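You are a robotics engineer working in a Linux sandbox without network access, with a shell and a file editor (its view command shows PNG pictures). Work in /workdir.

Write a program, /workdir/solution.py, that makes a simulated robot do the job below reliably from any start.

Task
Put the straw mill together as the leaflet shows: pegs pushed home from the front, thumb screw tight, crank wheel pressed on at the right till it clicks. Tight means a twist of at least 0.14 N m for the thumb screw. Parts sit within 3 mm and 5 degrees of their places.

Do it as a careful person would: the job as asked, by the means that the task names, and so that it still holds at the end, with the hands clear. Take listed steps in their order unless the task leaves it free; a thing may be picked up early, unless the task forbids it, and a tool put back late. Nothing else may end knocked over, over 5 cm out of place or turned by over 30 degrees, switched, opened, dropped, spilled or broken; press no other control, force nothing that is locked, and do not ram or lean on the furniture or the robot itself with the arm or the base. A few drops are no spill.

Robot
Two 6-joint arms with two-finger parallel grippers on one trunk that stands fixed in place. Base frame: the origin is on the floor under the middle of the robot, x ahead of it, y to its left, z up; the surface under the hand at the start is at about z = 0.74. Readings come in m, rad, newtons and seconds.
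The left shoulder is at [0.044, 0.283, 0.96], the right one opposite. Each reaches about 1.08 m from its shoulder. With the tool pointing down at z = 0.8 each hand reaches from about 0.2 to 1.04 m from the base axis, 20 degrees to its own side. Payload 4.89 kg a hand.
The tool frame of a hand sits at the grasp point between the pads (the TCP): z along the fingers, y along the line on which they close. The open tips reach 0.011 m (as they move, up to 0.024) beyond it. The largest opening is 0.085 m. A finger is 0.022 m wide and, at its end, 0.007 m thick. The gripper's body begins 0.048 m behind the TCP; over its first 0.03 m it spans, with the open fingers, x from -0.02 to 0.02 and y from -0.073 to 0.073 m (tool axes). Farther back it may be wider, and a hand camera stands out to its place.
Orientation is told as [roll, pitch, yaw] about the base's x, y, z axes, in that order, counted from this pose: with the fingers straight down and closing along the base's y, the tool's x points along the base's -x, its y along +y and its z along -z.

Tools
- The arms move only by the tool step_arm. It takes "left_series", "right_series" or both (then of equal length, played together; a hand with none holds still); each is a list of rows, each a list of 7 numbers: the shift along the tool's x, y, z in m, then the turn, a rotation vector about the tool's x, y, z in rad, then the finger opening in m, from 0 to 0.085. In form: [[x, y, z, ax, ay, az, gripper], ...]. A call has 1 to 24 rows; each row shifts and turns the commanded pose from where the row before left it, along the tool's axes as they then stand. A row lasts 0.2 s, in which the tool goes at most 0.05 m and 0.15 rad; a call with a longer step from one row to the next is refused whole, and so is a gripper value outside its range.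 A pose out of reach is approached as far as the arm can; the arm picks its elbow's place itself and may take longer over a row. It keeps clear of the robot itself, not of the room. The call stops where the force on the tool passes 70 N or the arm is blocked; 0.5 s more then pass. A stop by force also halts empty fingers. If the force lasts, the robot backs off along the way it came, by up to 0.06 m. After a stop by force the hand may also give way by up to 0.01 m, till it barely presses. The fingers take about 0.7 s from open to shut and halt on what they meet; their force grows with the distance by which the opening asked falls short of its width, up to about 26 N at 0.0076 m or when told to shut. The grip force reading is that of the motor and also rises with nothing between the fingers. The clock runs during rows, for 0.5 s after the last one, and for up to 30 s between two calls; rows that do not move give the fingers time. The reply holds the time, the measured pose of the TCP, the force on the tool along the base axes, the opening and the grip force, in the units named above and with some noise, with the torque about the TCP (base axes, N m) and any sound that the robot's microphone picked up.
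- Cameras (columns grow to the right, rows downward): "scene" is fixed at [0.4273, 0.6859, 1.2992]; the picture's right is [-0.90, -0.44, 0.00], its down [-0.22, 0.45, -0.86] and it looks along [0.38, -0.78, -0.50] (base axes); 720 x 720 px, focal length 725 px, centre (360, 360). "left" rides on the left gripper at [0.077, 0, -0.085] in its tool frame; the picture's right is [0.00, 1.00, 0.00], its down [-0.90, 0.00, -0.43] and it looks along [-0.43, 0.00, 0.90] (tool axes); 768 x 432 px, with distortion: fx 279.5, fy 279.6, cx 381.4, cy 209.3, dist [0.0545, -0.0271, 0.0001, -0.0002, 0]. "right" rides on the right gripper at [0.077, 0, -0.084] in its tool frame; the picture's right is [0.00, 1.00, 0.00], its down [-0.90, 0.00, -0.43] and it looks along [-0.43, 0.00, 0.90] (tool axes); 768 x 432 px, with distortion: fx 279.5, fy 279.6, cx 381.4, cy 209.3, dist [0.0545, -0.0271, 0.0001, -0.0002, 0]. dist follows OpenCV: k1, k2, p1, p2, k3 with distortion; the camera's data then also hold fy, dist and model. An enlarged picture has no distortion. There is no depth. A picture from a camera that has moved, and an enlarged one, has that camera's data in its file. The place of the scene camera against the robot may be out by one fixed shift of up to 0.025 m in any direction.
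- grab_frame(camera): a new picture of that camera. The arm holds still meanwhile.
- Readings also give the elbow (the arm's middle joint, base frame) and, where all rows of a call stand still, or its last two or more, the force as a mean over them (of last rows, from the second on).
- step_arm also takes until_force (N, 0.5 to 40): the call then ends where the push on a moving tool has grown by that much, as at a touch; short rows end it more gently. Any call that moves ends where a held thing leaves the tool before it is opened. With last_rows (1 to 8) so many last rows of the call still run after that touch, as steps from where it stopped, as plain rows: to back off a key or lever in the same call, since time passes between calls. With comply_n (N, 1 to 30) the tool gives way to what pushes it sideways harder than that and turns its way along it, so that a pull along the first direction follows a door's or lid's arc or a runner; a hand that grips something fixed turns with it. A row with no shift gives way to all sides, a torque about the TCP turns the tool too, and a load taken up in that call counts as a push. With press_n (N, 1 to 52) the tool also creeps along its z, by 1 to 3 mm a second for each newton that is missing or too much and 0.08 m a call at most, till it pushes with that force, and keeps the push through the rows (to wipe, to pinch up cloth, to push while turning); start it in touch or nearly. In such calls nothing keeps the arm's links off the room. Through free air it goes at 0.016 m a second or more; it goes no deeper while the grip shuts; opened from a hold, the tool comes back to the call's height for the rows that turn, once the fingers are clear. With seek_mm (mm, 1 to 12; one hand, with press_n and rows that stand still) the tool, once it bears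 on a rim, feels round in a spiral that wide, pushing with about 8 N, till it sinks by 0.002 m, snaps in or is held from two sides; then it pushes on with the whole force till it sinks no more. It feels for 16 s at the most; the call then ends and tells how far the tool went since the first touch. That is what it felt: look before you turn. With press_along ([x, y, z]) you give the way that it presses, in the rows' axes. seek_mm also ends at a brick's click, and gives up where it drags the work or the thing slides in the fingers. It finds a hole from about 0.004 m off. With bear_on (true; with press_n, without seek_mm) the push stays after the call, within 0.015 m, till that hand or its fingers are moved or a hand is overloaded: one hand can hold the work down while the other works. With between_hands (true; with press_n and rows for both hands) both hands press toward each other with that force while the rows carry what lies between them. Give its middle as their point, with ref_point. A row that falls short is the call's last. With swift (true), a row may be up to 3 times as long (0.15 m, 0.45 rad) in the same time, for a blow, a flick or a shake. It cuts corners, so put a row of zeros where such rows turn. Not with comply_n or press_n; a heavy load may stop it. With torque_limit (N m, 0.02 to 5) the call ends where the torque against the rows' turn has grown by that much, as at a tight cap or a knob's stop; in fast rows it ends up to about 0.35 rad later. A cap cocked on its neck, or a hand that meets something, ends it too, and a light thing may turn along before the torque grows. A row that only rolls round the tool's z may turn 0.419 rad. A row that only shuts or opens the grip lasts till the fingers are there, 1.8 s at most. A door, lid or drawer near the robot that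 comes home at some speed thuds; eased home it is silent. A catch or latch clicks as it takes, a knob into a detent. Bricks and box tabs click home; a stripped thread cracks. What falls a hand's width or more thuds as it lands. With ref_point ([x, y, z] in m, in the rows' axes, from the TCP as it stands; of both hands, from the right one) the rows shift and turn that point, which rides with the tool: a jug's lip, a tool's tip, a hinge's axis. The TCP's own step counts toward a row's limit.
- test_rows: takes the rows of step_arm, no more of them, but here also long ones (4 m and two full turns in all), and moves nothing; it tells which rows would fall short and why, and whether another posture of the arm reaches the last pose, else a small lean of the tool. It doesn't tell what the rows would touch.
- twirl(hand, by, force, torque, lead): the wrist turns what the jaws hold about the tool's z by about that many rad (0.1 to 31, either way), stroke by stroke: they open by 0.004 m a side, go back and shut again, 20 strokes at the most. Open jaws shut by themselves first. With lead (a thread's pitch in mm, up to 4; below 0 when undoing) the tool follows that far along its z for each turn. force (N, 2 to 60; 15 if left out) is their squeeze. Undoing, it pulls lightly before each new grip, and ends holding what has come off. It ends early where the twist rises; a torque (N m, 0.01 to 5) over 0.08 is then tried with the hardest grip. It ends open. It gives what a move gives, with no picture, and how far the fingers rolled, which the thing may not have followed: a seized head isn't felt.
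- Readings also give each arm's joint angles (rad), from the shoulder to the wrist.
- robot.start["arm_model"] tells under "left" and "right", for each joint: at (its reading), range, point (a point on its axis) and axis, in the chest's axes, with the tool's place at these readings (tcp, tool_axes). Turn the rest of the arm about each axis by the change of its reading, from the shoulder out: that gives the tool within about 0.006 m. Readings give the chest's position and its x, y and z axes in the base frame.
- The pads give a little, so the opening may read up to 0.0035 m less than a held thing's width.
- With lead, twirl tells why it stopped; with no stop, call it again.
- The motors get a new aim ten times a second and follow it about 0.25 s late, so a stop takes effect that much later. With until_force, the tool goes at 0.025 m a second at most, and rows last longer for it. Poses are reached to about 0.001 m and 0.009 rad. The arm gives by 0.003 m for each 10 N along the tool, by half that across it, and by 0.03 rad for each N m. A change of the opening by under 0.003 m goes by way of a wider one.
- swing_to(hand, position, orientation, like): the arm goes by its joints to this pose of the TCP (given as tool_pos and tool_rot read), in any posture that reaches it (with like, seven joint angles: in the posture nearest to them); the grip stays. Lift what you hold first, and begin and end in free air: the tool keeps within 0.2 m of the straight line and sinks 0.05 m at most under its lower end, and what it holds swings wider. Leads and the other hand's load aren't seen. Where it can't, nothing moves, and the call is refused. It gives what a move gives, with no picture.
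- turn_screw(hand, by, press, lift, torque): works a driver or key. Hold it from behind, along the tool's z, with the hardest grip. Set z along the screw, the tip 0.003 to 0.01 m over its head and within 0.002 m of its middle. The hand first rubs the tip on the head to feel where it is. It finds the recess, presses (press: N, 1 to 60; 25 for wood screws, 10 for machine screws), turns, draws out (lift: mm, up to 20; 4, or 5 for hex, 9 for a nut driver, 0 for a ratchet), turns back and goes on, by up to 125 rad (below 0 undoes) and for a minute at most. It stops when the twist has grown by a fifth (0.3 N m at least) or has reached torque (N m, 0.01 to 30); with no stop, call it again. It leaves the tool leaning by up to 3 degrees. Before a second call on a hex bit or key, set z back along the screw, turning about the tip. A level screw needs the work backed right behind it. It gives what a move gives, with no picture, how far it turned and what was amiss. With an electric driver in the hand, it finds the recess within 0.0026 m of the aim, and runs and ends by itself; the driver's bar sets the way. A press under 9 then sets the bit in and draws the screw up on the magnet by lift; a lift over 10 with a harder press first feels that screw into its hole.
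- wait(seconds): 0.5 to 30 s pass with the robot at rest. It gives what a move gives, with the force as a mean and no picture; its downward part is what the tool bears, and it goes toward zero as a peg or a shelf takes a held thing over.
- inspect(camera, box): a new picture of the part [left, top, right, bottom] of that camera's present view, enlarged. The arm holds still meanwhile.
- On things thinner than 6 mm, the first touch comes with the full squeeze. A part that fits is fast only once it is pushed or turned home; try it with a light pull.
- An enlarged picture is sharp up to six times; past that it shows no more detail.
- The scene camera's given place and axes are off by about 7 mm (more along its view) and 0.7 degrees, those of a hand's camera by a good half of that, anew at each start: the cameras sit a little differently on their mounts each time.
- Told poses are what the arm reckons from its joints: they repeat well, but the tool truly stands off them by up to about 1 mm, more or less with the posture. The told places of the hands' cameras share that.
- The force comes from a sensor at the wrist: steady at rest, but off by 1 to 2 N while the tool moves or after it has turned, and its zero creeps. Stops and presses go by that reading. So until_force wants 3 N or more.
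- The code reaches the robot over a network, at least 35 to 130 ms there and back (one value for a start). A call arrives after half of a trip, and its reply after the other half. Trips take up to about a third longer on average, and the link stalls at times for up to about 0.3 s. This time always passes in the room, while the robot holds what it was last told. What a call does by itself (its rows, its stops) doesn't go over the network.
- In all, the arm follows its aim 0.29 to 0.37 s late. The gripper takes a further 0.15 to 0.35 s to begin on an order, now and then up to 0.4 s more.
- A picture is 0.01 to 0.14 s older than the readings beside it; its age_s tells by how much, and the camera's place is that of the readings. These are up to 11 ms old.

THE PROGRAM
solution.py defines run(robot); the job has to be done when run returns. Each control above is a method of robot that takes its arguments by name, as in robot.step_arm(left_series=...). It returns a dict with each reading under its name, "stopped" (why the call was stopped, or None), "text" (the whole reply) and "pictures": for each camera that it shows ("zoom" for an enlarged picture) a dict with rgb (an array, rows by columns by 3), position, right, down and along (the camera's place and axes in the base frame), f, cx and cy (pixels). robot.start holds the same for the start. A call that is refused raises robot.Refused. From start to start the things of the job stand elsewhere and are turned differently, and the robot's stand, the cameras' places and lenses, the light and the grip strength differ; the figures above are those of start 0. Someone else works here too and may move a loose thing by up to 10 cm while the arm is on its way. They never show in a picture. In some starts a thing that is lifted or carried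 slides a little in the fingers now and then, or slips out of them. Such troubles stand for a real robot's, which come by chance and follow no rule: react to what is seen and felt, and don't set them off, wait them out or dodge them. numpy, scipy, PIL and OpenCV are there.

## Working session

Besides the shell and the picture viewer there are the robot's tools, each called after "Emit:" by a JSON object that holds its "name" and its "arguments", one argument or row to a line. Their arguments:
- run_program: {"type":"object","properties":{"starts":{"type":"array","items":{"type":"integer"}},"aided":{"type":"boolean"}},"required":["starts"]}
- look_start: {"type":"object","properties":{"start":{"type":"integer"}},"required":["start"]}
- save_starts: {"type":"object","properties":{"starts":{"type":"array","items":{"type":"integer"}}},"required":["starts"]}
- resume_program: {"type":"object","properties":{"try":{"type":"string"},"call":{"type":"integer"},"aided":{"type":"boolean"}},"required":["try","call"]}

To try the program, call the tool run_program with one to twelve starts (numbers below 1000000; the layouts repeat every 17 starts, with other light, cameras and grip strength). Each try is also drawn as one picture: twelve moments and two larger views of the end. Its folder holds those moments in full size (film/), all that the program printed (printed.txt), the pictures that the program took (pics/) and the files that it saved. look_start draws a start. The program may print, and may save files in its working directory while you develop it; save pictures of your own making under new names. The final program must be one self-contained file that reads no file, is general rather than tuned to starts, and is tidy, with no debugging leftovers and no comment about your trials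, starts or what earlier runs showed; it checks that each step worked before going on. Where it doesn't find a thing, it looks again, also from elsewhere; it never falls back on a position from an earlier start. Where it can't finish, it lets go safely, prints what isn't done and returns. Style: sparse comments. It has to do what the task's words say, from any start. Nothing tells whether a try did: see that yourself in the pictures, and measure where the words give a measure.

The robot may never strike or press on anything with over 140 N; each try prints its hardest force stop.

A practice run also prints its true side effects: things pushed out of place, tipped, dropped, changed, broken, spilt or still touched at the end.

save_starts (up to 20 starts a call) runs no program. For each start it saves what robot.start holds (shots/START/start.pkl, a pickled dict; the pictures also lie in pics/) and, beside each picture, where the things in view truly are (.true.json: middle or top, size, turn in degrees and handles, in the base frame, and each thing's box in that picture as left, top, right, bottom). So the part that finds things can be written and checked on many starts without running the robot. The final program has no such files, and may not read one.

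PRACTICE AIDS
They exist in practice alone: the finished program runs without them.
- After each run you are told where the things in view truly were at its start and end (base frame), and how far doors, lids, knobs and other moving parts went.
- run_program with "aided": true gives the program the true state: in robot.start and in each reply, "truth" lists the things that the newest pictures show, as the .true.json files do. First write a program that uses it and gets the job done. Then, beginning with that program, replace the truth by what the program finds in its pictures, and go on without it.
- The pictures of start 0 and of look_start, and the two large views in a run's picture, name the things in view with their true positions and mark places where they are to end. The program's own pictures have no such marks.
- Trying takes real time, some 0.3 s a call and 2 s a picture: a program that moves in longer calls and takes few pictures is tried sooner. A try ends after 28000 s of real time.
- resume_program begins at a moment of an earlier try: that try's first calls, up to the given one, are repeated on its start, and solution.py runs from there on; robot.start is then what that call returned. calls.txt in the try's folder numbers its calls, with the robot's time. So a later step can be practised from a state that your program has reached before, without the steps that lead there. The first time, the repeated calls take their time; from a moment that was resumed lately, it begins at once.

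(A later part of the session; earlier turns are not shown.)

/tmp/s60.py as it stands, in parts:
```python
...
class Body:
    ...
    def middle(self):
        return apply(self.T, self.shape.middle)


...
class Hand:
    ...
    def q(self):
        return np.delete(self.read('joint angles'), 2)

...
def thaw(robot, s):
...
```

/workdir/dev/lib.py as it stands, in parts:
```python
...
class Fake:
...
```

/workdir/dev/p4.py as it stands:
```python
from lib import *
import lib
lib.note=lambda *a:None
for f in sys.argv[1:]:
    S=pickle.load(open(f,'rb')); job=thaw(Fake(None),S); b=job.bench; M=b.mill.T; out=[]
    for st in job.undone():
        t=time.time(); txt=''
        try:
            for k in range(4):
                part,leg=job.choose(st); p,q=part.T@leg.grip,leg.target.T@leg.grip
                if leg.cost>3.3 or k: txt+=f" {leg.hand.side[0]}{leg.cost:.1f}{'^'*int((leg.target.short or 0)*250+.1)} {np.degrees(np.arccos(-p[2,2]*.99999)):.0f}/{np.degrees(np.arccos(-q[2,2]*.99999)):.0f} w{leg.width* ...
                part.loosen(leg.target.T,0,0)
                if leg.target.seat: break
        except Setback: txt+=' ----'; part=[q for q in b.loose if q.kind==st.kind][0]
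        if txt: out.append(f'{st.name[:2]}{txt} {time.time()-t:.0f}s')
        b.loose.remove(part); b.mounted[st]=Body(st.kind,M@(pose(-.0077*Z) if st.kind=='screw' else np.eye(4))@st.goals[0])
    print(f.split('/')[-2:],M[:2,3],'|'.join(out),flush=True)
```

```bash
cd /workdir && sed -n 1960,2250p solution.py
```

```text
    def let_go(self, back_to):
        self.hand.set_opening(self.open)
        self.swing(back_to)

    def torque(self):
        return (self.hand.read('moment') + np.cross((self.hand.T - self.axis)[:3, 3], self.hand.force))[2]

    def twist(self):
        """Turns on a little from a fresh grip. Returns the torque that falls away as the fingers then open."""
        self.let_go((self.first + self.last) / 2 - 0.12)
        self.hand.set_opening(self.shut)
        self.swing(self.angle + 0.24)
        held = self.torque()
        self.hand.set_opening(self.open)
        return held - self.torque()

    def is_tight(self):
        """A reading near the limit counts only if the next one bears it out."""
        felt = 0.0
        for _ in range(5):
            before, felt = felt, self.twist()
            if felt > 2 * self.TIGHT or min(before, felt) > 1.25 * self.TIGHT:
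                print(f'thumb screw: tight at {felt:.2f} N m')
                return True
            if felt < 0.4 * self.TIGHT:
                break
        return False

    def tighten(self):
        limit = 0.1
        for _ in range(50):
            free = self.swing(self.last, self.PITCH, torque_limit=limit)
            if not free and self.is_tight():
                return
            if self.sunk > 0.011:
                break
            limit = limit if free else min(limit + 0.03, 0.25)
            self.let_go(self.first)
            self.hand.set_opening(self.shut)
        raise Setback('the thumb screw does not get tight')


# ---------------------------------------------------------------- the job

class Job:
    def __init__(self, robot):
        self.rig = Rig(robot)
        self.bench = Bench(self.rig)
        self.fittings, self.failed_picks = collections.Counter(), []

    def plan(self, part, sources, targets, legs):
        planner = Planner(self.rig.hands, part, sources, targets, self.bench.obstacles(but=part))
        for tool in self.failed_picks:
            planner.shun(inv(part.T) @ tool)
        return planner.first_leg(legs)

    def choose(self, step):
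        """The part to take for this step, and the first leg of its way."""
        bench, plans = self.bench, []
        parts, screens = [b for b in bench.loose if b.kind == step.kind], [bench.mill, *bench.mounted.values()]
        for part in parts:
            T = inv(bench.mill.T) @ part.T
            if step.begun(T):
                places = seats(step, bench.mill.T, screens, [step.nearest_goal(T)])
                leg = self.plan(part, places, places, 1)
                if leg:
                    return part, leg
                if step.kind in ('peg', 'screw', 'wheel') or set(STEPS[STEPS.index(step):]) & set(bench.mounted):
                    raise Setback(f'no way was found to push the {step.name} on')
        for legs, count in ((1, 0), (2, 4), (3, 2)):
            for part in parts:
                level = bench.at_rest(part)
                T = part.loosen(upright(part.kind, part.T) if level is None else level, 0, 0).T
                stops = STANCES['wheel'][:2] if part.kind == 'wheel' else [RESTS[part.kind]]
                targets = seats(step, bench.mill.T, screens) + bench.stations(part, stops, count)
                toppled = T[2, 2] < 0.5
                targets += [Handover(part.kind)] if toppled else []
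                if (legs == 3 and not plans) if level is None else toppled:
                    targets += bench.stations(part, resting(part.kind, pose(R=T[:3, :3])), count // 2)
                leg = self.plan(part, [on_table(T), on_table(T, 0.7, 7 * MM)], targets, legs)
                plans += [(part, leg)] if leg else []
            if any(leg.cost < 6 * legs for _, leg in plans):
                break
        if not plans:
            raise Setback(f'no way was found to bring the {step.name} in' if parts else f'no {step.kind} is seen')
        return min(plans, key=lambda plan: plan[1].cost)

    def pick(self, part, leg):
        """Takes the part up. Returns False, with empty fingers, if it lies otherwise than the plan assumed."""
        bench, hand, planned = self.bench, leg.hand, part.T @ leg.grip
        try:
            hand.set_opening(leg.width + leg.source.margin)
            bench.travel(hand, planned @ pose(-HOVER * Z))
            bench.relocate(hand, part)
            if not within(part.T @ leg.grip, planned, 4 * MM, 0.07):
                return False
            self.close_in(part, leg)
            if not hand.shift(LIFT * Z, until_force=15):
                self.let_down(hand, leg.source.margin)
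                raise Setback(f'the {part.kind} is caught under something')
        except Setback:
            self.failed_picks.append(planned)
            raise
        return True

    def close_in(self, part, leg):
        hand, tool = leg.hand, part.T @ leg.grip
        try:
            hand.line(tool @ pose(-0.035 * Z), 0.01)
            if not hand.line(tool, 4 * MM, until_force=6):
                raise Setback(f'the fingers met something on the way to the {part.kind}')
            self.bench.seize(part, leg)
        except Setback:
            hand.line(tool @ pose(-HOVER * Z))
            raise

    def hand_over(self, part, leg):
        bench, giver, taker, handover = self.bench, leg.hand, self.rig.other(leg.hand), leg.target
        leg = handover.next_leg(leg, taker)
        bench.sight(giver)
        T = handover.meeting(giver, leg, bench.free_spots(part, 3), bench.obstacles())
        if T is None:
            raise Setback(f'there is no room to pass the {part.kind} from hand to hand')
        bench.travel(giver, T @ giver.grip)
        bench.sight(giver)
        taker.set_opening(leg.width + handover.margin)
        bench.move(taker, part.T @ leg.grip @ pose(-HOVER * Z))
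        bench.examine([self.rig.shoot(taker, apply(part.T, part.shape.corners))], part)
        self.close_in(part, leg)
        giver.load = None
        giver.set_opening(giver.width + handover.margin)
        giver.line(giver.aim @ pose(-HOVER * Z), 0.01)
        bench.park(giver)
        bench.sight(taker)
        self.free_hands()

    def let_down(self, hand, margin):
        """Lowers the load until it touches, lets go of it and draws back."""
        height = apply(hand.aim @ inv(hand.grip), hand.load.shape.corners)[:, 2].min() - TABLE
        hand.shift(-(height + 2 * MM) * Z, 1.5 * MM, until_force=4)
        self.bench.loose.append(hand.load.loosen(hand.T @ inv(hand.grip), 0, 0))
        hand.load = None
        hand.set_opening(hand.width + margin + MM)
        hand.line(hand.aim @ pose(-HOVER * Z), 0.012)

    def above(self, hand, place):
        """Where to come down from; when in doubt, from high enough for a part that dangles."""
        tool = pose(LIFT * Z) @ place.T @ hand.grip
        return raised(hand, tool, TABLE + LIFT + 2 * hand.load.shape.radius) if self.bench.wary else tool

    def set_down(self, hand, place):
        part = hand.load
        self.bench.travel(hand, self.above(hand, place))
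        hand.line(pose(0.012 * Z) @ place.T @ hand.grip, 5 * MM, until_force=6)
        self.let_down(hand, place.margin)
        self.bench.relocate(hand, part.loosen(place.T, 0, 0))

    def mount(self, step, part, leg):
        bench, hand = self.bench, leg.hand
        fitting = Fitting(bench, hand, step, leg.target)
        self.fittings[step] += 1
        try:
            if leg.source.seat:
                fitting.take_hold(part, leg)
            else:
                bench.sight(hand)
                fitting.bring()
            fitting.insert()
            fitting.release()
        finally:
            fitting.withdraw()
        if not bench.examine(bench.glance(hand, part), part) and not bench.examine(bench.round_mill(), part):
            raise Setback(f'the {step.name} is not seen in its place')

    def refuges(self, hand):
        """The places where the hand has room to leave its load, first those where it lies the right way up."""
        bench, part = self.bench, hand.load.loosen(hand.T @ inv(hand.grip), 0, 0)
        places = [on_table(b.T) for b in bench.fixtures
                  if b.kind == 'cradle' and 'roller' in part.kind and not bench.clashes(Body(part.kind, b.T))]
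        others = [stance @ A for stance in STANCES[part.kind] for A in EITHER_WAY]
        for stances in [RESTS[part.kind]], others, resting(part.kind, pose(R=DOWN) @ inv(hand.grip)):
            places += sorted(bench.stations(part, stances, 8), key=lambda p: p.cost + sum(offset(p.T, part.T)))
        places += [on_table(pose(0.03 * Z) @ place.T) for place in places[::-1]]
        obstacles = bench.obstacles(hand)
        return (place for place in places if place.admits(hand, obstacles))

    def free_hands(self):
        for hand in self.rig.hands:
            if hand.load:
                self.bench.park(self.rig.other(hand))
                places, obstacles = itertools.islice(self.refuges(hand), 40), self.bench.obstacles(hand)
                place = next((p for p in places if route(hand, self.above(hand, p), obstacles)), None)
                if place is None:
                    raise Setback(f'there is no room to set the {hand.load.kind} down')
                self.set_down(hand, place)

    def advance(self, step):
        """Brings the step's part one leg on, and counts the step as done if the part then sits in its place."""
        if not self.settle(step, step.kind not in ('screw', 'wheel')):
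            part, leg = self.choose(step)
            if not leg.source.seat and not self.pick(part, leg):
                return
            if leg.target.seat:
                self.mount(step, part, leg)
                self.settle(step, True)
            elif isinstance(leg.target, Handover):
                self.hand_over(part, leg)
            else:
                self.set_down(leg.hand, leg.target)

    def sits(self, step, part):
        """A peg that keeps rolling in its hole is in the end left as it lies."""
        proud = 2.6 * MM if step in self.bench.mounted and step.kind != 'peg' else 1.3 * MM
        return step.seated(inv(self.bench.mill.T) @ part.T, proud, step.kind != 'peg' or self.fittings[step] < 6)

    def settle(self, step, fast):
        for part in self.bench.loose:
            if fast and part.kind == step.kind and self.sits(step, part):
                self.bench.loose.remove(part)
                self.bench.mounted[step], self.bench.wary = part, False
                return True
        return False

    def carry_out(self, step):
        troubled, setbacks = False, collections.Counter()
        for _ in range(14):
            try:
                if troubled:
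                    self.free_hands()
                    self.bench.search([s.kind for s in STEPS if s not in self.bench.mounted])
                self.advance(step)
                troubled = False
            except Setback as setback:
                print(f'{step.name}: {setback}')
                troubled = True
                setbacks[str(setback)] += 1
            if step in self.bench.mounted:
                return
            if max(setbacks.values(), default=0) > 4:
                break
        raise Setback(f'the {step.name} could not be put in')

    def check(self):
        """Looks the whole mill over, and takes back the steps whose parts no longer sit right."""
        views = self.bench.round_mill()
        for step, part in list(self.bench.mounted.items()):
            self.bench.examine(views, part)
            if not self.sits(step, part):
                self.bench.loose.append(self.bench.mounted.pop(step))

    def undone(self):
        return [step for step in STEPS if step not in self.bench.mounted]

    def assemble(self):
        for _ in range(3):
            for step in self.undone():
                self.carry_out(step)
            self.check()
            if not self.undone():
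                return

    def stand_back(self):
        """Empties the hands, if need be onto whatever lies below them, and draws both arms back."""
        with reported():
            self.free_hands()
        for hand in self.rig.hands:
            with reported():
                if hand.load:
                    self.let_down(hand, 0.025)
                self.bench.park(hand)


@contextlib.contextmanager
def reported():
    try:
        yield
    except Exception as error:
        print(f'Stopped: {error!r}')


def run(robot):
    job = Job(robot)
    with reported():
        job.bench.survey()
        job.assemble()
    job.stand_back()
    undone = ', '.join(step.name for step in job.undone())
    print(f'Not done: {undone}.' if undone else 'The straw mill is put together.')
```

```bash
cd /workdir/dev && export OMP_NUM_THREADS=1 && (timeout 560 python p4.py lay/{0..8}.pkl > /tmp/p4a.txt 2>&1 & timeout 560 python p4.py lay/{9..16}.pkl > /tmp/p4b.txt 2>&1; wait); cat /tmp/p4a.txt /tmp/p4b.txt
```

```text
['lay', '0.pkl'] [ 0.84 -0.03] sa l3.3 20/20 w12 2s|ba r5.4^ 11/11 w54 5s|cr r4.0 40/52 w56 2s
['lay', '1.pkl'] [ 0.84 -0.08] sa l3.9 30/30 w12 1s|ba l7.4 0/0 w54[ 0.66 -0.  ] r4.2 0/0 w54 11s|fr ---- 3s|cr r3.9 40/52 w56 2s
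['lay', '2.pkl'] [ 0.84 -0.08] ri r3.7 0/0 w18[ 0.68 -0.02] r0.5 0/0 w18 1s|ba r4.8^ 6/6 w54 3s|cr r3.9 40/52 w56 2s
['lay', '3.pkl'] [ 0.89 -0.13] pa r3.6 19/7 w40 6s|br r3.3 40/40 w32 0s|ri r3.7 0/0 w18[ 0.73 -0.05] r0.5 0/0 w18 1s|ba r5.6^ 11/11 w54 3s|cr r4.2 40/52 w56 2s
['lay', '4.pkl'] [ 0.89 -0.08] pa l4.8^ 14/19 w40 6s|sa r3.4 20/20 w12 1s|ba l10.8 0/0 w54[0.71 0.  ] r7.6^^ 15/15 w54 20s|cr r3.9 40/52 w56 2s
['lay', '5.pkl'] [ 0.84 -0.13] ba r3.6 0/0 w54 3s|cr r3.8 40/52 w56 2s
['lay', '6.pkl'] [ 0.89 -0.13] pa r3.4 19/7 w40 7s|br r5.3 40/40 w32 0s|ba r5.8^ 11/11 w54 3s|cr r3.8 40/52 w56 2s
['lay', '7.pkl'] [ 0.84 -0.08] ba l7.4 0/0 w54[ 0.66 -0.  ] r4.2 0/0 w54 14s|cr r3.9 40/52 w56 2s
['lay', '8.pkl'] [ 0.89 -0.03] sa r3.9 30/30 w12 1s|br r8.6 10/10 w36k[ 0.75 -0.25] r1.4 30/30 w32 1s|ba l14.9 0/0 w54[0.73 0.09] r11.5^^ 19/19 w54 21s|cr r4.0 40/50 w56 2s
['lay', '9.pkl'] [0.73 0.19] cr r7.3 30/60 w56[0.33 0.03] l1.6 20/20 w56 12s
['lay', '10.pkl'] [ 0.84 -0.08] ba r4.4 0/0 w54 3s|cr r3.9 40/52 w56 2s
['lay', '11.pkl'] [ 0.89 -0.03] sa l11.5 28/28 w20k[0.81 0.13] r3.9 30/30 w12 4s|ba r11.1^^ 18/18 w54 9s|cr r4.0 40/50 w56 2s
['lay', '12.pkl'] [ 0.84 -0.03] ba r5.4^ 11/11 w54 4s|cr r4.0 40/50 w56 2s
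['lay', '13.pkl'] [ 0.84 -0.08] ba r5.1^ 6/6 w54 4s|cr r3.9 40/52 w56 2s
['lay', '14.pkl'] [ 0.84 -0.03] ba r5.4^ 11/11 w54 4s|cr r4.1 40/52 w56 2s
['lay', '15.pkl'] [ 0.84 -0.08] ba r4.5 0/0 w54 3s|cr r3.9 40/52 w56 2s
['lay', '16.pkl'] [ 0.89 -0.03] sa r3.9 30/30 w12 1s|br r4.6 20/20 w32 0s|ba l14.3 0/0 w54[ 0.71 -0.09] r11.1^^ 17/17 w54 23s|cr r4.0 40/50 w56 2s
```

```bash
cd /workdir/dev && export OMP_NUM_THREADS=1 && cat lib.py && python - <<'P'
from lib import *
for n in (1,7,2):
    S=pickle.load(open(f'lay/{n}.pkl','rb')); job=thaw(Fake(None),S); b=job.bench
    print(n,[(q.kind,q.middle.round(3).tolist()) for q in b.loose])
P
ls -la lay; ls ../runs | awk -F'start' '{ if ($2%17==1) print }'
```

```text
import glob,os,json,pickle,sys
_src=''.join(open(f).read() for f in sorted(glob.glob('/workdir/src/[a-m]_*.py')))
open('/workdir/dev/_all.py','w').write(_src)
exec(compile(_src,'/workdir/dev/_all.py','exec'))
np.set_printoptions(precision=2,suppress=True,linewidth=170)
def draw(view,bodies,others=(),k=1):
    im=cv2.resize(view.rgb[:,:,::-1].clip(0,255).astype(np.uint8),None,fx=k,fy=k,interpolation=cv2.INTER_CUBIC)
    for t in trace_all([view],bodies,others,0.001):
        gap,bel,W=t.match(0.0004)
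        for p,b in zip(view.project(W),bel):
            cv2.circle(im,tuple(int(x) for x in ((p+.5)*k-.5)*16),12,(255,255,0) if b>.3 else (255,0,255),-1,cv2.LINE_AA,4)
    return im
def sheet(ims,cols,name='a'):
    h=max(i.shape[0] for i in ims); w=max(i.shape[1] for i in ims)
    ims=[cv2.copyMakeBorder(i,0,h-i.shape[0],0,w-i.shape[1],cv2.BORDER_CONSTANT) for i in ims]
    while len(ims)%cols: ims.append(ims[0]*0)
    cv2.imwrite(f'/workdir/views/{name}.png',np.vstack([np.hstack(ims[i:i+cols]) for i in range(0,len(ims),cols)]))
def dims(views,body,slacks,others=(),fixed=(),blur=0.0004,round_axis=None):
    """least squares offsets of each distinct face coordinate"""
    idx={id(s):6*i for i,s in enumerate(slacks)}; n0=6*len(slacks); keys={}; rows=[]
    vals=[sorted(set(np.abs(body.shape.edges[np.abs(body.shape.edges[:,3+a])<1e-6][:,a]*1000).round(2))) for a in range(3)]
    for t in trace_all(views,[body],others,0.002):
        terms,gap,w=t.equations(blur)
        g=terms[2][1][:,:3]@body.pivot[:3,:3].T@body.T[:3,:3]
        E=body.shape.edges
        for i in range(len(gap)):
            r={}
            for s,J in terms:
                if id(s) in idx:
                    for j in range(6): r[idx[id(s)]+j]=J[i,j]
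            e=E[norm(E[:,:3]-t.P[i]).argmin()]
            if round_axis is None:
                if np.abs(e[3:6]).max()>0.9999:
                  for a in range(3):
                    key=('xyz'[a],round(abs(e[a])*1000,2))
                    if abs(e[3+a])<1e-6 and key not in fixed: r[n0+keys.setdefault(key,len(keys))]=g[i,a]*(np.sign(e[a]) or 1)
            else:
                ax=round_axis; p=t.P[i]; rad=p-(p@ax)*ax
                rim=abs(unit(g[i])@ax)>0.01
                if rim:
                    key=('a',round(e[:3]@ax*1000,1),round(norm(e[:3]-(e[:3]@ax)*ax)*1000,0))
                    if key[:2] not in fixed: r[n0+keys.setdefault(key,len(keys))]=g[i]@ax
                key=('r',round(norm((e[:3]-(e[:3]@ax)*ax) if rim else rad)*1000,1),0)
                if key[:2] not in fixed: r[n0+keys.setdefault(key,len(keys))]=g[i]@unit(rad)
            rows.append((r,gap[i],w[i]))
    N=n0+len(keys); J=np.zeros((len(rows),N))
    for i,(r,_,_) in enumerate(rows):
        for k,v in r.items(): J[i,k]=v
    gap=np.array([r[1] for r in rows]); w=np.array([r[2] for r in rows])
    prior=np.r_[np.concatenate([s.sigma for s in slacks]),np.full(len(keys),0.002)]**-2.
    H=np.diag(prior)+J.T@(J*w[:,None]); x=np.linalg.solve(H,J.T@(gap*w)-prior*np.r_[np.concatenate([s.x for s in slacks]),np.zeros(len(keys))])
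    sd=np.sqrt(np.diag(np.linalg.inv(H)))
    print(body.kind,'; '.join(f'{k[0]}{k[1]}{"/%d"%k[2] if len(k)>2 else ""}->{k[1]+x[n0+keys[k]]*1000:.2f}({sd[n0+keys[k]]*1000:.2f})' for k in sorted(keys) if sd[n0+keys[k]]<0.0005))
NAMES={'long pale roller':'pale roller','short dark roller':'dark roller','brass saddle':'saddle','beech bridge':'bridge','locking peg':'peg','straw guide':'guide','thumb screw':'screw','crank wheel':'wheel','screw block':'block'}
def truth(s):
    T={}
    for c in ['scene','left','right']:
        for t in json.load(open(f'/workdir/shots/{s%17}/pics/000_{c}.true.json'))['things']: T[(t['name'],tuple(t['centre']))]=t
    out=[]
    for t in T.values():
        if t['name'] in NAMES:
            k=NAMES[t['name']]; R=rot(Z*np.radians(t['yaw']+(180 if 'roller' in k else 0)))
            out.append(Body(k,pose(np.array(t['centre'])-R@SHAPES[k].middle,R)))
    return out
def true_mill(s):
    T=pickle.load(open('/workdir/dev/mills.pkl','rb'))[s%17]
    if s%17==15: return pose([.84,-.08,.74],rot(-Z*np.pi/2))
    if s%17==9: return pose([.73,.19,.74])
    return pose([min((.84,.89),key=lambda v:abs(v-T[0,3])),min((-.03,-.08,-.13),key=lambda v:abs(v-T[1,3])),.74],rot(-Z*np.pi/2))
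import time
class Fake:
    class Refused(Exception): pass
    def __init__(s,start): s.start=start
def fake_rig(s): return Rig(Fake(pickle.load(open(f'/workdir/shots/{s}/start.pkl','rb'))))
def note(*a): print(*a)
def load_survey(folder,n=20):
    start,log=pickle.load(open(f'/workdir/runs/{folder}/survey.pkl','rb'))[:2]
    s=int(folder.split('start')[1]); rig=Rig(Fake(start)); views=[]; scene=[]
    for side,p,st in log[:n]:
        rig.state=st
        (scene if side=='scene' else views).append(View(p,rig.mounts[side],[b for h in rig.hands for b in h.bodies()]))
    b=Bench(rig); M=true_mill(s); b.mill=Body('mill',M).loosen(M,(.02,.02,.001),(0,0,.2)); b.fixtures=[b.mill]; b.calibrate(views); b.find_leaflet(views[:10])
    return s,b,views,scene
_dev=open('/workdir/src/y_dev.py').read()
exec(_dev[_dev.index('def thaw'):_dev.index('def restore')])
def snapshot(*a): pass
def checkpoint(*a,**k): pass
SHOWN=[]
def show(v,bodies,others=()): SHOWN.append(draw(v,bodies,others))
def cases(folder,what=None):
    """yields (call, what, job, hand, arg, views): rig.photo replays the recorded pictures"""
    start,pics,snaps=pickle.load(open(f'/workdir/runs/{folder}/survey.pkl','rb'))
    for j,(w,side,arg,i,s) in enumerate(snaps):
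        if what and w!=what: continue
        job=thaw(Fake(None),s); rig=job.rig; views=[]
        for cam,p,st in pics[i:i+3]:
            if st['clock']>s['state']['clock']+1.5 and views and not np.allclose(st[f'{side}_tool_pos'],s['state'][f'{side}_tool_pos'],atol=4e-4): break
            rig.state=st; views.append(View(p,rig.mounts[cam],[b for h in rig.hands for b in h.bodies()]))
        queue=list(views); rig.photo=lambda *a,queue=queue: queue.pop(0)
        yield s['calls'],w,job,side and rig.hands[side=='left'],arg,views
def drops(pattern='022_*'):
    for d in sorted(glob.glob(f'/workdir/runs/{pattern}/drops.pkl')):
        D=pickle.load(open(d,'rb'))
        if not D: continue
        pics=pickle.load(open(d.replace('drops','survey'),'rb'))[1]
        for j,(kind,held,n,m,e,s) in enumerate(D):
            job=thaw(Fake(None),s); rig=job.rig; views=[]
            job.bench.scenery=pickle.load(open(sorted(glob.glob(os.path.dirname(d)+'/ck*.pkl'))[0],'rb'))['clutter']
            for cam,p,st in pics[n:e]:
                rig.state=st; views.append(View(p,rig.mounts[cam],[b for h in rig.hands for b in h.bodies()]))
            tr={}
            for cam,p,st in pics[n:e]:
                for t in st['truth'] if isinstance(st['truth'],list) else st['truth']['things']: tr[t['name'],tuple(np.round(t['centre'],2))]=t
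            known=[b.middle for b in job.bench.things() if b.kind==kind]
            tr=[t for t in tr.values() if NAMES.get(t['name'])==kind and all(norm(np.array(t['centre'])-k)>.008 for k in known)]
            yield d.split('/')[-2][9:]+'abc'[j],kind,np.array(held),job,views[:m-n],views[m-n:-1],views[-1],tr
import re
def recorded(folder,ck):
    """the job at a checkpoint, and a function that gives the views of the calls a..b"""
    S=pickle.load(open(f'/workdir/runs/{folder}/ck{ck:03d}.pkl','rb')); job=thaw(Fake(None),S); rig=job.rig
    job.bench.scenery=pickle.load(open(sorted(glob.glob(f'/workdir/runs/{folder}/ck*.pkl'))[0],'rb'))['clutter']
    pics=pickle.load(open(f'/workdir/runs/{folder}/survey.pkl','rb'))[1]
    calls=[int(m) for m in re.findall(r'^\[(\d+)\] inspect',open(f'/workdir/runs/{folder}/replies.txt').read(),re.M)]
    def views(a,b):
        out=[]
        for n,(cam,p,st) in zip(calls,pics):
            if a<=n<=b:
                rig.state=st; out.append(View(p,rig.mounts[cam],[x for h in rig.hands for x in h.bodies()]))
        return out
    return job,views
1 [('wheel', [0.704, -0.423, 0.761]), ('peg', [0.787, -0.321, 0.749]), ('guide', [0.8, 0.292, 0.75]), ('peg', [0.737, -0.249, 0.749]), ('saddle', [0.969, 0.3, 0.752]), ('guide', [0.989, -0.018, 0.749]), ('bridge', [0.976, -0.218, 0.748]), ('screw', [0.81, -0.402, 0.762]), ('dark roller', [0.882, 0.152, 0.764]), ('pale roller', [0.803, 0.136, 0.764])]
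7 [('wheel', [0.754, -0.369, 0.76]), ('guide', [0.813, 0.316, 0.75]), ('peg', [0.858, -0.301, 0.749]), ('peg', [0.845, -0.24, 0.749]), ('bridge', [0.654, -0.259, 0.749]), ('guide', [0.965, 0.057, 0.749]), ('screw', [0.853, -0.377, 0.761]), ('saddle', [0.687, 0.105, 0.753]), ('dark roller', [0.917, 0.216, 0.764]), ('pale roller', [0.844, 0.18, 0.764])]
2 [('peg', [0.878, -0.238, 0.749]), ('guide', [0.712, 0.223, 0.75]), ('wheel', [0.716, -0.41, 0.761]), ('guide', [0.853, 0.341, 0.75]), ('peg', [0.695, -0.301, 0.75]), ('bridge', [0.679, -0.485, 0.75]), ('saddle', [0.689, 0.049, 0.752]), ('screw', [0.802, -0.36, 0.767]), ('dark roller', [0.903, 0.176, 0.765]), ('pale roller', [0.823, 0.191, 0.765])]
total 3708
drwxr-xr-x 2 agent agent   4096 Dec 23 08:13 .
drwxr-xr-x 4 agent agent   4096 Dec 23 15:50 ..
-rw-r--r-- 1 agent agent 208220 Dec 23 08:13 0.pkl
-rw-r--r-- 1 agent agent 210620 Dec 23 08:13 1.pkl
-rw-r--r-- 1 agent agent 206432 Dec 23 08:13 10.pkl
-rw-r--r-- 1 agent agent 244287 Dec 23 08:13 11.pkl
-rw-r--r-- 1 agent agent 208777 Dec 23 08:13 12.pkl
-rw-r--r-- 1 agent agent 211995 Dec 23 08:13 13.pkl
-rw-r--r-- 1 agent agent 254893 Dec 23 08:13 14.pkl
-rw-r--r-- 1 agent agent 203137 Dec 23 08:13 15.pkl
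-rw-r--r-- 1 agent agent 201949 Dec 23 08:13 16.pkl
-rw-r--r-- 1 agent agent 250412 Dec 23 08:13 2.pkl
-rw-r--r-- 1 agent agent 254878 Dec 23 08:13 3.pkl
-rw-r--r-- 1 agent agent 206792 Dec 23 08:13 4.pkl
-rw-r--r-- 1 agent agent 216716 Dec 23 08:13 5.pkl
-rw-r--r-- 1 agent agent 195632 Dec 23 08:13 6.pkl
-rw-r--r-- 1 agent agent 230480 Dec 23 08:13 7.pkl
-rw-r--r-- 1 agent agent 225437 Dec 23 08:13 8.pkl
-rw-r--r-- 1 agent agent 221557 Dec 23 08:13 9.pkl
009_start1
018_start1
022_start35
023_start103
025_start52
026_start120
029_start137
035_start154
036_start69
```

```bash
cd /workdir && diff final_039.py solution.py; for r in 035_start154 029_start137 026_start120 036_start69; do echo == $r; ls runs/$r | head -30 | tr '\n' ' '; echo; grep -i -n "guide" runs/$r/printed.txt | head -20; done
```

```text
1204,1205c1204,1208
<         sound = [row for row in rows if row[3] < 1.5]
<         some = np.random.default_rng(0).permutation(len(sound))[:800]
---
>         some = []
>         for width in sorted({row[2] for row in rows}):
>             least = min(row[3] for row in rows if row[2] == width)
>             sound = [row for row in rows if row[2] == width and row[3] < least + 1.5]
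>             some += [sound[k] for k in np.random.default_rng(0).permutation(len(sound))[:700]]
1207c1210
<                  for tips, tip, width, cost, _ in (sound[k] for k in some) for skew in (-20, -10, 10, 20)]
---
>                  for tips, tip, width, cost, _ in some for skew in (-20, -10, 10, 20)]
1369a1373,1376
>     def shun(self, grip):
>         """Makes the grips dearer that are much like this one."""
>         self.hold += (norm((self.grips.T - grip).swapaxes(1, 2)) < (0.3, 0.3, 0.3, 0.01)).all(1)
> 
1557a1565
>         missing = missing and self.find(views, missing, close)
1749c1757,1764
<         if not self.refit([self.rig.shoot(hand, apply(part.T, part.shape.corners), 0.015)], part):
---
>         """Fits the part again; if it is hidden from both the hand and the scene camera, the last fit stands."""
>         def in_sight():
>             return support(views, part, self.things())[1] > 60
> 
>         views = [self.rig.shoot(hand, apply(part.T, part.shape.corners), 0.015)]
>         if not in_sight():
>             views = self.glance(hand, part)
>         if in_sight() and not self.refit(views, part):
1993c2008
<         self.fittings = collections.Counter()
---
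>         self.fittings, self.failed_picks = collections.Counter(), []
1996c2011,2014
<         return Planner(self.rig.hands, part, sources, targets, self.bench.obstacles(but=part)).first_leg(legs)
---
>         planner = Planner(self.rig.hands, part, sources, targets, self.bench.obstacles(but=part))
>         for tool in self.failed_picks:
>             planner.shun(inv(part.T) @ tool)
>         return planner.first_leg(legs)
2032,2040c2050,2062
<         hand.set_opening(leg.width + leg.source.margin)
<         bench.travel(hand, planned @ pose(-HOVER * Z))
<         bench.relocate(hand, part)
<         if not within(part.T @ leg.grip, planned, 4 * MM, 0.07):
<             return False
<         self.close_in(part, leg)
<         if not hand.shift(LIFT * Z, until_force=15):
<             self.let_down(hand, leg.source.margin)
<             raise Setback(f'the {part.kind} is caught under something')
---
>         try:
>             hand.set_opening(leg.width + leg.source.margin)
>             bench.travel(hand, planned @ pose(-HOVER * Z))
>             bench.relocate(hand, part)
>             if not within(part.T @ leg.grip, planned, 4 * MM, 0.07):
>                 return False
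>             self.close_in(part, leg)
>             if not hand.shift(LIFT * Z, until_force=15):
>                 self.let_down(hand, leg.source.margin)
>                 raise Setback(f'the {part.kind} is caught under something')
>         except Setback:
>             self.failed_picks.append(planned)
>             raise
== 035_start154
calls.txt film film.png pics printed.txt solution.py 
== 029_start137
calls.txt ck044.pkl ck067.pkl ck091.pkl ck113.pkl ck135.pkl ck156.pkl ck177.pkl ck252.pkl ck266.pkl ck289.pkl ck304.pkl ck326.pkl ck367.pkl film film.png log.txt o048h.jpg o053h.jpg o056h.jpg o056s.jpg o059h.jpg o059s.jpg o067h.jpg o067s.jpg o071h.jpg o076h.jpg o080h.jpg o080s.jpg o083h.jpg 
== 026_start120
calls.txt ck044.pkl ck067.pkl ck091.pkl ck113.pkl ck135.pkl ck156.pkl ck177.pkl ck252.pkl ck266.pkl ck289.pkl ck305.pkl ck327.pkl ck367.pkl ck382.pkl ck414.pkl film film.png log.txt o048h.jpg o053h.jpg o056h.jpg o056s.jpg o059h.jpg o059s.jpg o067h.jpg o067s.jpg o071h.jpg o076h.jpg o080h.jpg 
== 036_start69
calls.txt ck044.pkl ck068.pkl ck092.pkl ck102.pkl ck167.pkl ck188.pkl ck197.pkl ck255.pkl ck264.pkl ck322.pkl ck332.pkl ck382.pkl ck404.pkl ck479.pkl ck489.pkl ck539.pkl ck580.pkl ck594.pkl ck615.pkl ck625.pkl ck702.pkl film film.png log.txt o048h.jpg o053h.jpg o056h.jpg o056s.jpg o059h.jpg 
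6:back guide: dropped for the test
```

```bash
cd /workdir/dev && export OMP_NUM_THREADS=1 && sed "s#^_src=.*#_src=open(os.environ['SRC']).read()#; s#^open('/workdir/dev/_all.py','w').write(_src)##" lib.py > libx.py && sed 's/from lib import/from libx import/; s/^import lib$/import libx as lib/' p4.py > p4x.py && (SRC=/workdir/final_039.py python p4x.py lay/1.pkl & SRC=/workdir/final_035.py python p4x.py lay/1.pkl; wait)
```

```text
['lay', '1.pkl'] [ 0.84 -0.08] sa l3.9 30/30 w12 1s|ba l7.4 0/0 w54[ 0.66 -0.  ] r4.2 0/0 w54 12s|fr l9.8 26/26 w58k[ 0.66 -0.  ] r0.6 12/12 w54 2s|cr r3.9 40/52 w56 2s
['lay', '1.pkl'] [ 0.84 -0.08] sa l3.9 30/30 w12 1s|ba l7.4 0/0 w54[ 0.66 -0.  ] r4.2 0/0 w54 13s|fr l9.8 26/26 w58k[ 0.66 -0.  ] r0.6 12/12 w54 3s|cr r3.9 40/52 w56 2s
```

```bash
cd /workdir && cp -r src src_bak_1610 && grep -n "grips_of\|Grips(\|Planner(\|Handover(\|\.plan(\|\.groups" src/*.py dev/*.py | grep -v _all.py; sed -n 30,80p src/g_plan.py; sed -n 150,200p src/g_plan.py; sed -n 1,50p src/k_job.py; cat dev/ed.py dev/p6.py dev/p14.py
```

```text
src/g_plan.py:63:        self.groups = [(w, self.width == w) for w in np.unique(self.width)]
src/g_plan.py:68:        for width, k in self.groups:
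src/g_plan.py:78:grips_of = functools.lru_cache(None)(Grips)
src/g_plan.py:106:        for width, group in grips.groups:
src/g_plan.py:160:        self.grips, self.takers = grips_of(kind), {}
src/g_plan.py:214:        self.hands, self.obstacles, self.grips = hands, obstacles, grips_of(part.kind)
src/k_job.py:12:        planner = Planner(self.rig.hands, part, sources, targets, self.bench.obstacles(but=part))
src/k_job.py:25:                leg = self.plan(part, places, places, 1)
src/k_job.py:38:                targets += [Handover(part.kind)] if toppled else []
src/k_job.py:41:                leg = self.plan(part, [on_table(T), on_table(T, 0.7, 7 * MM)], targets, legs)
dev/p1.py:9:        leg=Planner(rig.hands,part,seats(st,M),ob).first_leg(1)
dev/p10.py:6:g=grips_of(part.kind); obs=b.obstacles(but=part)
dev/p10.py:8:P=Planner(job.rig.hands,part,pl,[],obs)
dev/p11.py:7:P=Planner(job.rig.hands,part,[on_table(T), on_table(T, 0.7, 7 * MM)],seats(st,b.mill.T,[b.mill,*b.mounted.values()]),obs)
dev/p14.py:7:    part=max((p for p in b.loose if p.kind==kind),key=lambda p:p.middle[0]); g=grips_of(kind); obs=b.obstacles(but=part); out=''
dev/p14.py:11:        P=Planner(job.rig.hands,part,[on_table(T,0,7*MM)],[],obs); ok='.'
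dev/p3.py:18:            leg=Planner(rig.hands,part,seats(st,M),ob).first_leg(1)
dev/p3.py:19:            if not leg or leg.cost>6: leg=Planner(rig.hands,part,seats(st,M)+b.stations(part,STANCES[st.kind][:1]),ob).first_leg(2)
dev/p3.py:20:            if not leg: leg=Planner(rig.hands,part,seats(st,M)+b.stations(part,STANCES[st.kind],2),ob).first_leg(3)
dev/p6.py:6:g=grips_of(part.kind); obs=b.obstacles(but=part)
dev/p6.py:9:  P=Planner(job.rig.hands,part,[pl],[],obs)
dev/p7.py:26:    b=job.bench; g=grips_of(part.kind)
dev/p7.py:27:    P=Planner(job.rig.hands,part,[on_table(part.T,0,7*MM)],[],b.obstacles(but=part))
dev/p8.py:4:H=Handover('saddle'); g=H.grips; k=np.argmin([np.dot(offset(T,giver.grip),(1,.1)) for T in g.T]); H.match(k)
dev/q2.py:9:    ob=Obstacles(b.things(),b.clutter); g=grips_of('guide'); h=job.rig.hands[0]
dev/q3.py:2:job=thaw(Fake(None),pickle.load(open('cks/9w.pkl','rb'))); b=job.bench; st=STEPS[-1]; g=grips_of('wheel'); x=b.loose[0]
dev/slides.py:8:            k+=1; p,r=(np.array(x.split(),float) for x in m.groups()[2:])
    'wheel': [(turned(Z, range(0, 180, 15)), 56, 10, (-3, 0, 3), range(-180, 180, 10), (-2, 0, 2, 4, 7))],
}


class Grips:
    """The ways to hold a part: the tool's poses in the part's frame, the widths, and how poor each hold is.

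    Grips that meet the part askew reach farther, but are only good for bringing it to a better place.
    """

    def __init__(self, kind):
        shape, rows = SHAPES[kind], []
        for frames, width, height, shifts, leans, depths in GRIPS[kind]:
            tip = tip_reach(width * MM)
            leaning = [L @ F @ pose(R=DOWN) for L in turned(Y, leans) for F in EITHER_WAY]
            pad = np.array(list(itertools.product(range(-10, 11, 2), [width / 2 - 1], np.arange(-24.5, 0)))) * MM
            for shift, L, depth in itertools.product(shifts, leaning, depths):
                tips = pose((shift * MM, 0, height * MM)) @ L @ pose(Z * depth * MM)
                cover = np.sum(shape.distance(apply(frames[0] @ tips, pad)) < 0)
                rows += [(F @ tips, tip, width * MM, cover, (shift - np.mean(shifts)) / 25) for F in frames]
        best = max(row[3] for row in rows)
        rows = [(tips, tip, width, 2.5 * (1 - cover / best) ** 2 + (45 / cover) ** 2 + lever ** 2, 0)
                for tips, tip, width, cover, lever in rows if cover > 30]
        some = []
        for width in sorted({row[2] for row in rows}):
            least = min(row[3] for row in rows if row[2] == width)
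            sound = [row for row in rows if row[2] == width and row[3] < least + 1.5]
            some += [sound[k] for k in np.random.default_rng(0).permutation(len(sound))[:700]]
        rows += [(tips @ turn(X * np.radians(skew)), tip, width + 0.4 * MM * abs(skew), cost + 1 + abs(skew) / 10, skew)
                 for tips, tip, width, cost, _ in some for skew in (-20, -10, 10, 20)]
        self.T = np.array([tips @ pose(-tip * Z) for tips, tip, *_ in rows])
        self.width, self.cost, self.skew = np.array([row[2:] for row in rows]).T
        self.inverse, self.middle, self.skin = np.linalg.inv(self.T), shape.middle, shape.skin
        self.groups = [(w, self.width == w) for w in np.unique(self.width)]

    def cramp(self, point, margin, back=0.0):
        """For each grip, the cost of the hand's nearness to a point in the part's frame."""
        local, gap = self.inverse[:, :3] @ np.r_[point, 1] + back * Z, np.empty(len(self.T))
        for width, k in self.groups:
            gap[k] = gripper(width + margin).distance(local[k])
        return np.where(gap > TIGHT, 3 * ramp(gap, ROOMY, TIGHT) ** 2, np.inf)

    def fouled(self, k):
        """The grips that the part itself is in the way of, judged by its point nearest to the hand in grip k."""
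        gaps = gripper(self.width[k] + 6 * MM).distance(apply(self.inverse[k], self.skin))
        return np.isinf(self.cramp(self.skin[gaps.argmin()], 6 * MM))


grips_of = functools.lru_cache(None)(Grips)



Leg = collections.namedtuple('Leg', 'hand grip width skew source target cost')


class Handover:
    """A stop in the air where the other hand takes the part, by a grip that can set it down the right way up."""
    seat, moves, margin = False, None, 12 * MM
    BACKS = (0, 0.025, HOVER)

    def __init__(self, kind):
        self.grips, self.takers = grips_of(kind), {}
        leans = on_table(pose((TABLE - MM) * Z) @ RESTS[kind]).leans(self.grips)
        self.cost = np.where(self.grips.skew, np.inf, self.grips.cost + leans ** 2)

    def splay(self, givers, takers):
        cosine = self.grips.T[givers, :3, 2] @ self.grips.T[takers, :3, 2].T
        return np.where(np.abs(cosine) < 0.52, 4 * cosine ** 2, np.inf) + self.cost[takers]

    def strain(self, hands, grips):
        order = np.argsort(self.cost)
        best = order[np.unique(grips.T[order, :3, 2].round(2), axis=0, return_index=True)[1]]
        return np.tile(np.float32(3 + self.splay(slice(None), best).min(1)), (len(hands), 1))

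    def match(self, k):
        """Tells whether this grip leaves room for the other hand, and notes the grip for that one."""
        grips = self.grips
        skin = gripper(grips.width[k] + self.margin).skin
        points = np.vstack([apply(grips.T[k], skin - back * Z) for back in self.BACKS])
        cost = self.splay(k, slice(None))
        while cost.min() < np.inf:
            taker = cost.argmin()
            shape, local = gripper(grips.width[taker] + self.margin), apply(grips.inverse[taker], points)
            gaps, back = min(((shape.distance(local + b * Z), b) for b in self.BACKS), key=lambda g: g[0].min())
            cost[grips.fouled(taker) | (grips.cramp(points[gaps.argmin()], self.margin, back) > 0.3)] = np.inf
            if cost[taker] < np.inf:
                self.takers[grips.T[k].tobytes()] = taker
                return True
        return False

    def next_leg(self, leg, hand):
        k = self.takers[leg.grip.tobytes()]
        return Leg(hand, self.grips.T[k], self.grips.width[k], 0, self, None, 0)

    def meeting(self, giver, leg, spots, obstacles):
        """The part's pose above one of the spots that is easiest on both arms, or None."""
        right, left = (giver.grip[:3, 2], leg.grip[:3, 2])[::int(giver.mirror[1])]
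        across, up = unit(right - left), -unit(right + left)
        level, found = np.array([np.cross(across, up), across, up]), []
        for spot, rise, yaw, pitch in itertools.product(spots, (0.13, 0.22), np.arange(-1.2, 1.3, 0.3), (0, 0.3, 0.6)):
            R = rot(Z * yaw) @ rot(-Y * pitch) @ level
            T = pose(spot + rise * Z - R @ self.grips.middle, R)


# ---------------------------------------------------------------- the job

class Job:
    def __init__(self, robot):
        self.rig = Rig(robot)
        self.bench = Bench(self.rig)
        self.fittings, self.failed_picks = collections.Counter(), []

    def plan(self, part, sources, targets, legs):
        planner = Planner(self.rig.hands, part, sources, targets, self.bench.obstacles(but=part))
        for tool in self.failed_picks:
            planner.shun(inv(part.T) @ tool)
        return planner.first_leg(legs)

    def choose(self, step):
        """The part to take for this step, and the first leg of its way."""
        bench, plans = self.bench, []
        parts, screens = [b for b in bench.loose if b.kind == step.kind], [bench.mill, *bench.mounted.values()]
        for part in parts:
            T = inv(bench.mill.T) @ part.T
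            if step.begun(T):
                places = seats(step, bench.mill.T, screens, [step.nearest_goal(T)])
                leg = self.plan(part, places, places, 1)
                if leg:
                    note('replan', step.name, leg.hand.side, float(leg.cost), leg.target.short)  #dbg
                    return part, leg
                if step.kind in ('peg', 'screw', 'wheel') or set(STEPS[STEPS.index(step):]) & set(bench.mounted):
                    raise Setback(f'no way was found to push the {step.name} on')
        for legs, count in ((1, 0), (2, 4), (3, 2)):
            for part in parts:
                level = bench.at_rest(part)
                T = part.loosen(upright(part.kind, part.T) if level is None else level, 0, 0).T
                stops = STANCES['wheel'][:2] if part.kind == 'wheel' else [RESTS[part.kind]]
                targets = seats(step, bench.mill.T, screens) + bench.stations(part, stops, count)
                toppled = T[2, 2] < 0.5
                targets += [Handover(part.kind)] if toppled else []
                if (legs == 3 and not plans) if level is None else toppled:
                    targets += bench.stations(part, resting(part.kind, pose(R=T[:3, :3])), count // 2)
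                leg = self.plan(part, [on_table(T), on_table(T, 0.7, 7 * MM)], targets, legs)
                plans += [(part, leg)] if leg else []
            if any(leg.cost < 6 * legs for _, leg in plans):
                break
        if not plans:
            raise Setback(f'no way was found to bring the {step.name} in' if parts else f'no {step.kind} is seen')
        part, leg = min(plans, key=lambda plan: plan[1].cost); note('plan', step.name, leg.hand.side, float(leg.cost), 'seat' if leg.target.seat else 'HANDOVER' if isinstance(leg.target, Handover) else leg.target.T[:3, 3] * 1000, getattr(leg.target, 'short', ''), leg.grip[:3, 3] * 1000, leg.width * 1000, leg.skew)  #dbg
        return min(plans, key=lambda plan: plan[1].cost)

    def pick(self, part, leg):
def sub(f,a,b,n=1):
    p='/workdir/src/'+f; s=open(p).read(); assert s.count(a)>=1,(f,a); assert n==0 or s.count(a)==n,(f,a,s.count(a)); open(p,'w').write(s.replace(a,b))
from lib import *
import lib
S=pickle.load(open(sys.argv[1],'rb')); job=thaw(Fake(None),S); b=job.bench
st=job.undone()[0]; part=[p for p in b.loose if p.kind==st.kind][0]
level=b.at_rest(part); T=part.T if level is None else level; print(st.name,level is not None,T.round(3))
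g=grips_of(part.kind); obs=b.obstacles(but=part)
for m in (14,7):
  pl=on_table(T,0,m*MM); print('leans',np.isfinite(pl.leans(g)).sum(),'of',len(g.T))
  P=Planner(job.rig.hands,part,[pl],[],obs)
  print('reach',np.isfinite(P.strain[0]).sum(1))
  for h in (0,1):
    for k in np.argsort(P.strain[0,h]+P.hold):
        if np.isfinite(P.strain[0,h,k]+P.hold[k]+P.cramp[0,0,k]): P.check(0,h,k)
  c=P.strain[0]+P.hold+P.cramp[0]
  print('free',np.isfinite(c).sum(1))
  for h in (0,1):
    for k in np.argsort(c[h])[:6]:
        if np.isfinite(c[h,k]): print(h,c[h,k],g.width[k],g.skew[k],(g.T[k][:3,3]*1000),g.T[k][:3,2],(T@g.T[k])[:3,2])
print(list(b.free_spots(part,6)))
for k in range(3):
    part,leg=job.choose(st)
    if leg.target.seat or isinstance(leg.target,Handover): break
    part.loosen(leg.target.T,0,0)
from lib import *
import lib
lib.note=lambda *a:None
S=pickle.load(open('../runs/042_start74/ck231.pkl','rb')); job=thaw(Fake(None),S); b=job.bench
rng=np.random.default_rng(1)
for kind,c in (('bridge',(1.075,-.444)),('guide',(1.05,.11))):
    part=max((p for p in b.loose if p.kind==kind),key=lambda p:p.middle[0]); g=grips_of(kind); obs=b.obstacles(but=part); out=''
    for i in range(30):
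        T=b.at_rest(part) if i==0 else pose((*(c+rng.normal(0,.025,2)),TABLE))@turn(Z*rng.uniform(0,7))@STANCES[kind][0]
        if min(obs.gap(part.shape,pose(.003*Z)@T),1)<0: out+='_'; continue
        P=Planner(job.rig.hands,part,[on_table(T,0,7*MM)],[],obs); ok='.'
        while True:
            cc=P.strain[0]+P.hold+P.cramp[0]; h,k=np.unravel_index(cc.argmin(),cc.shape)
            if not np.isfinite(cc[h,k]): break
            if (0,h,k) in P.checked: ok=str(int(abs(g.skew[k])//10)); break
            P.check(0,h,k)
        out+=ok
    print(kind,len(g.T),out,out.count('.'))
```

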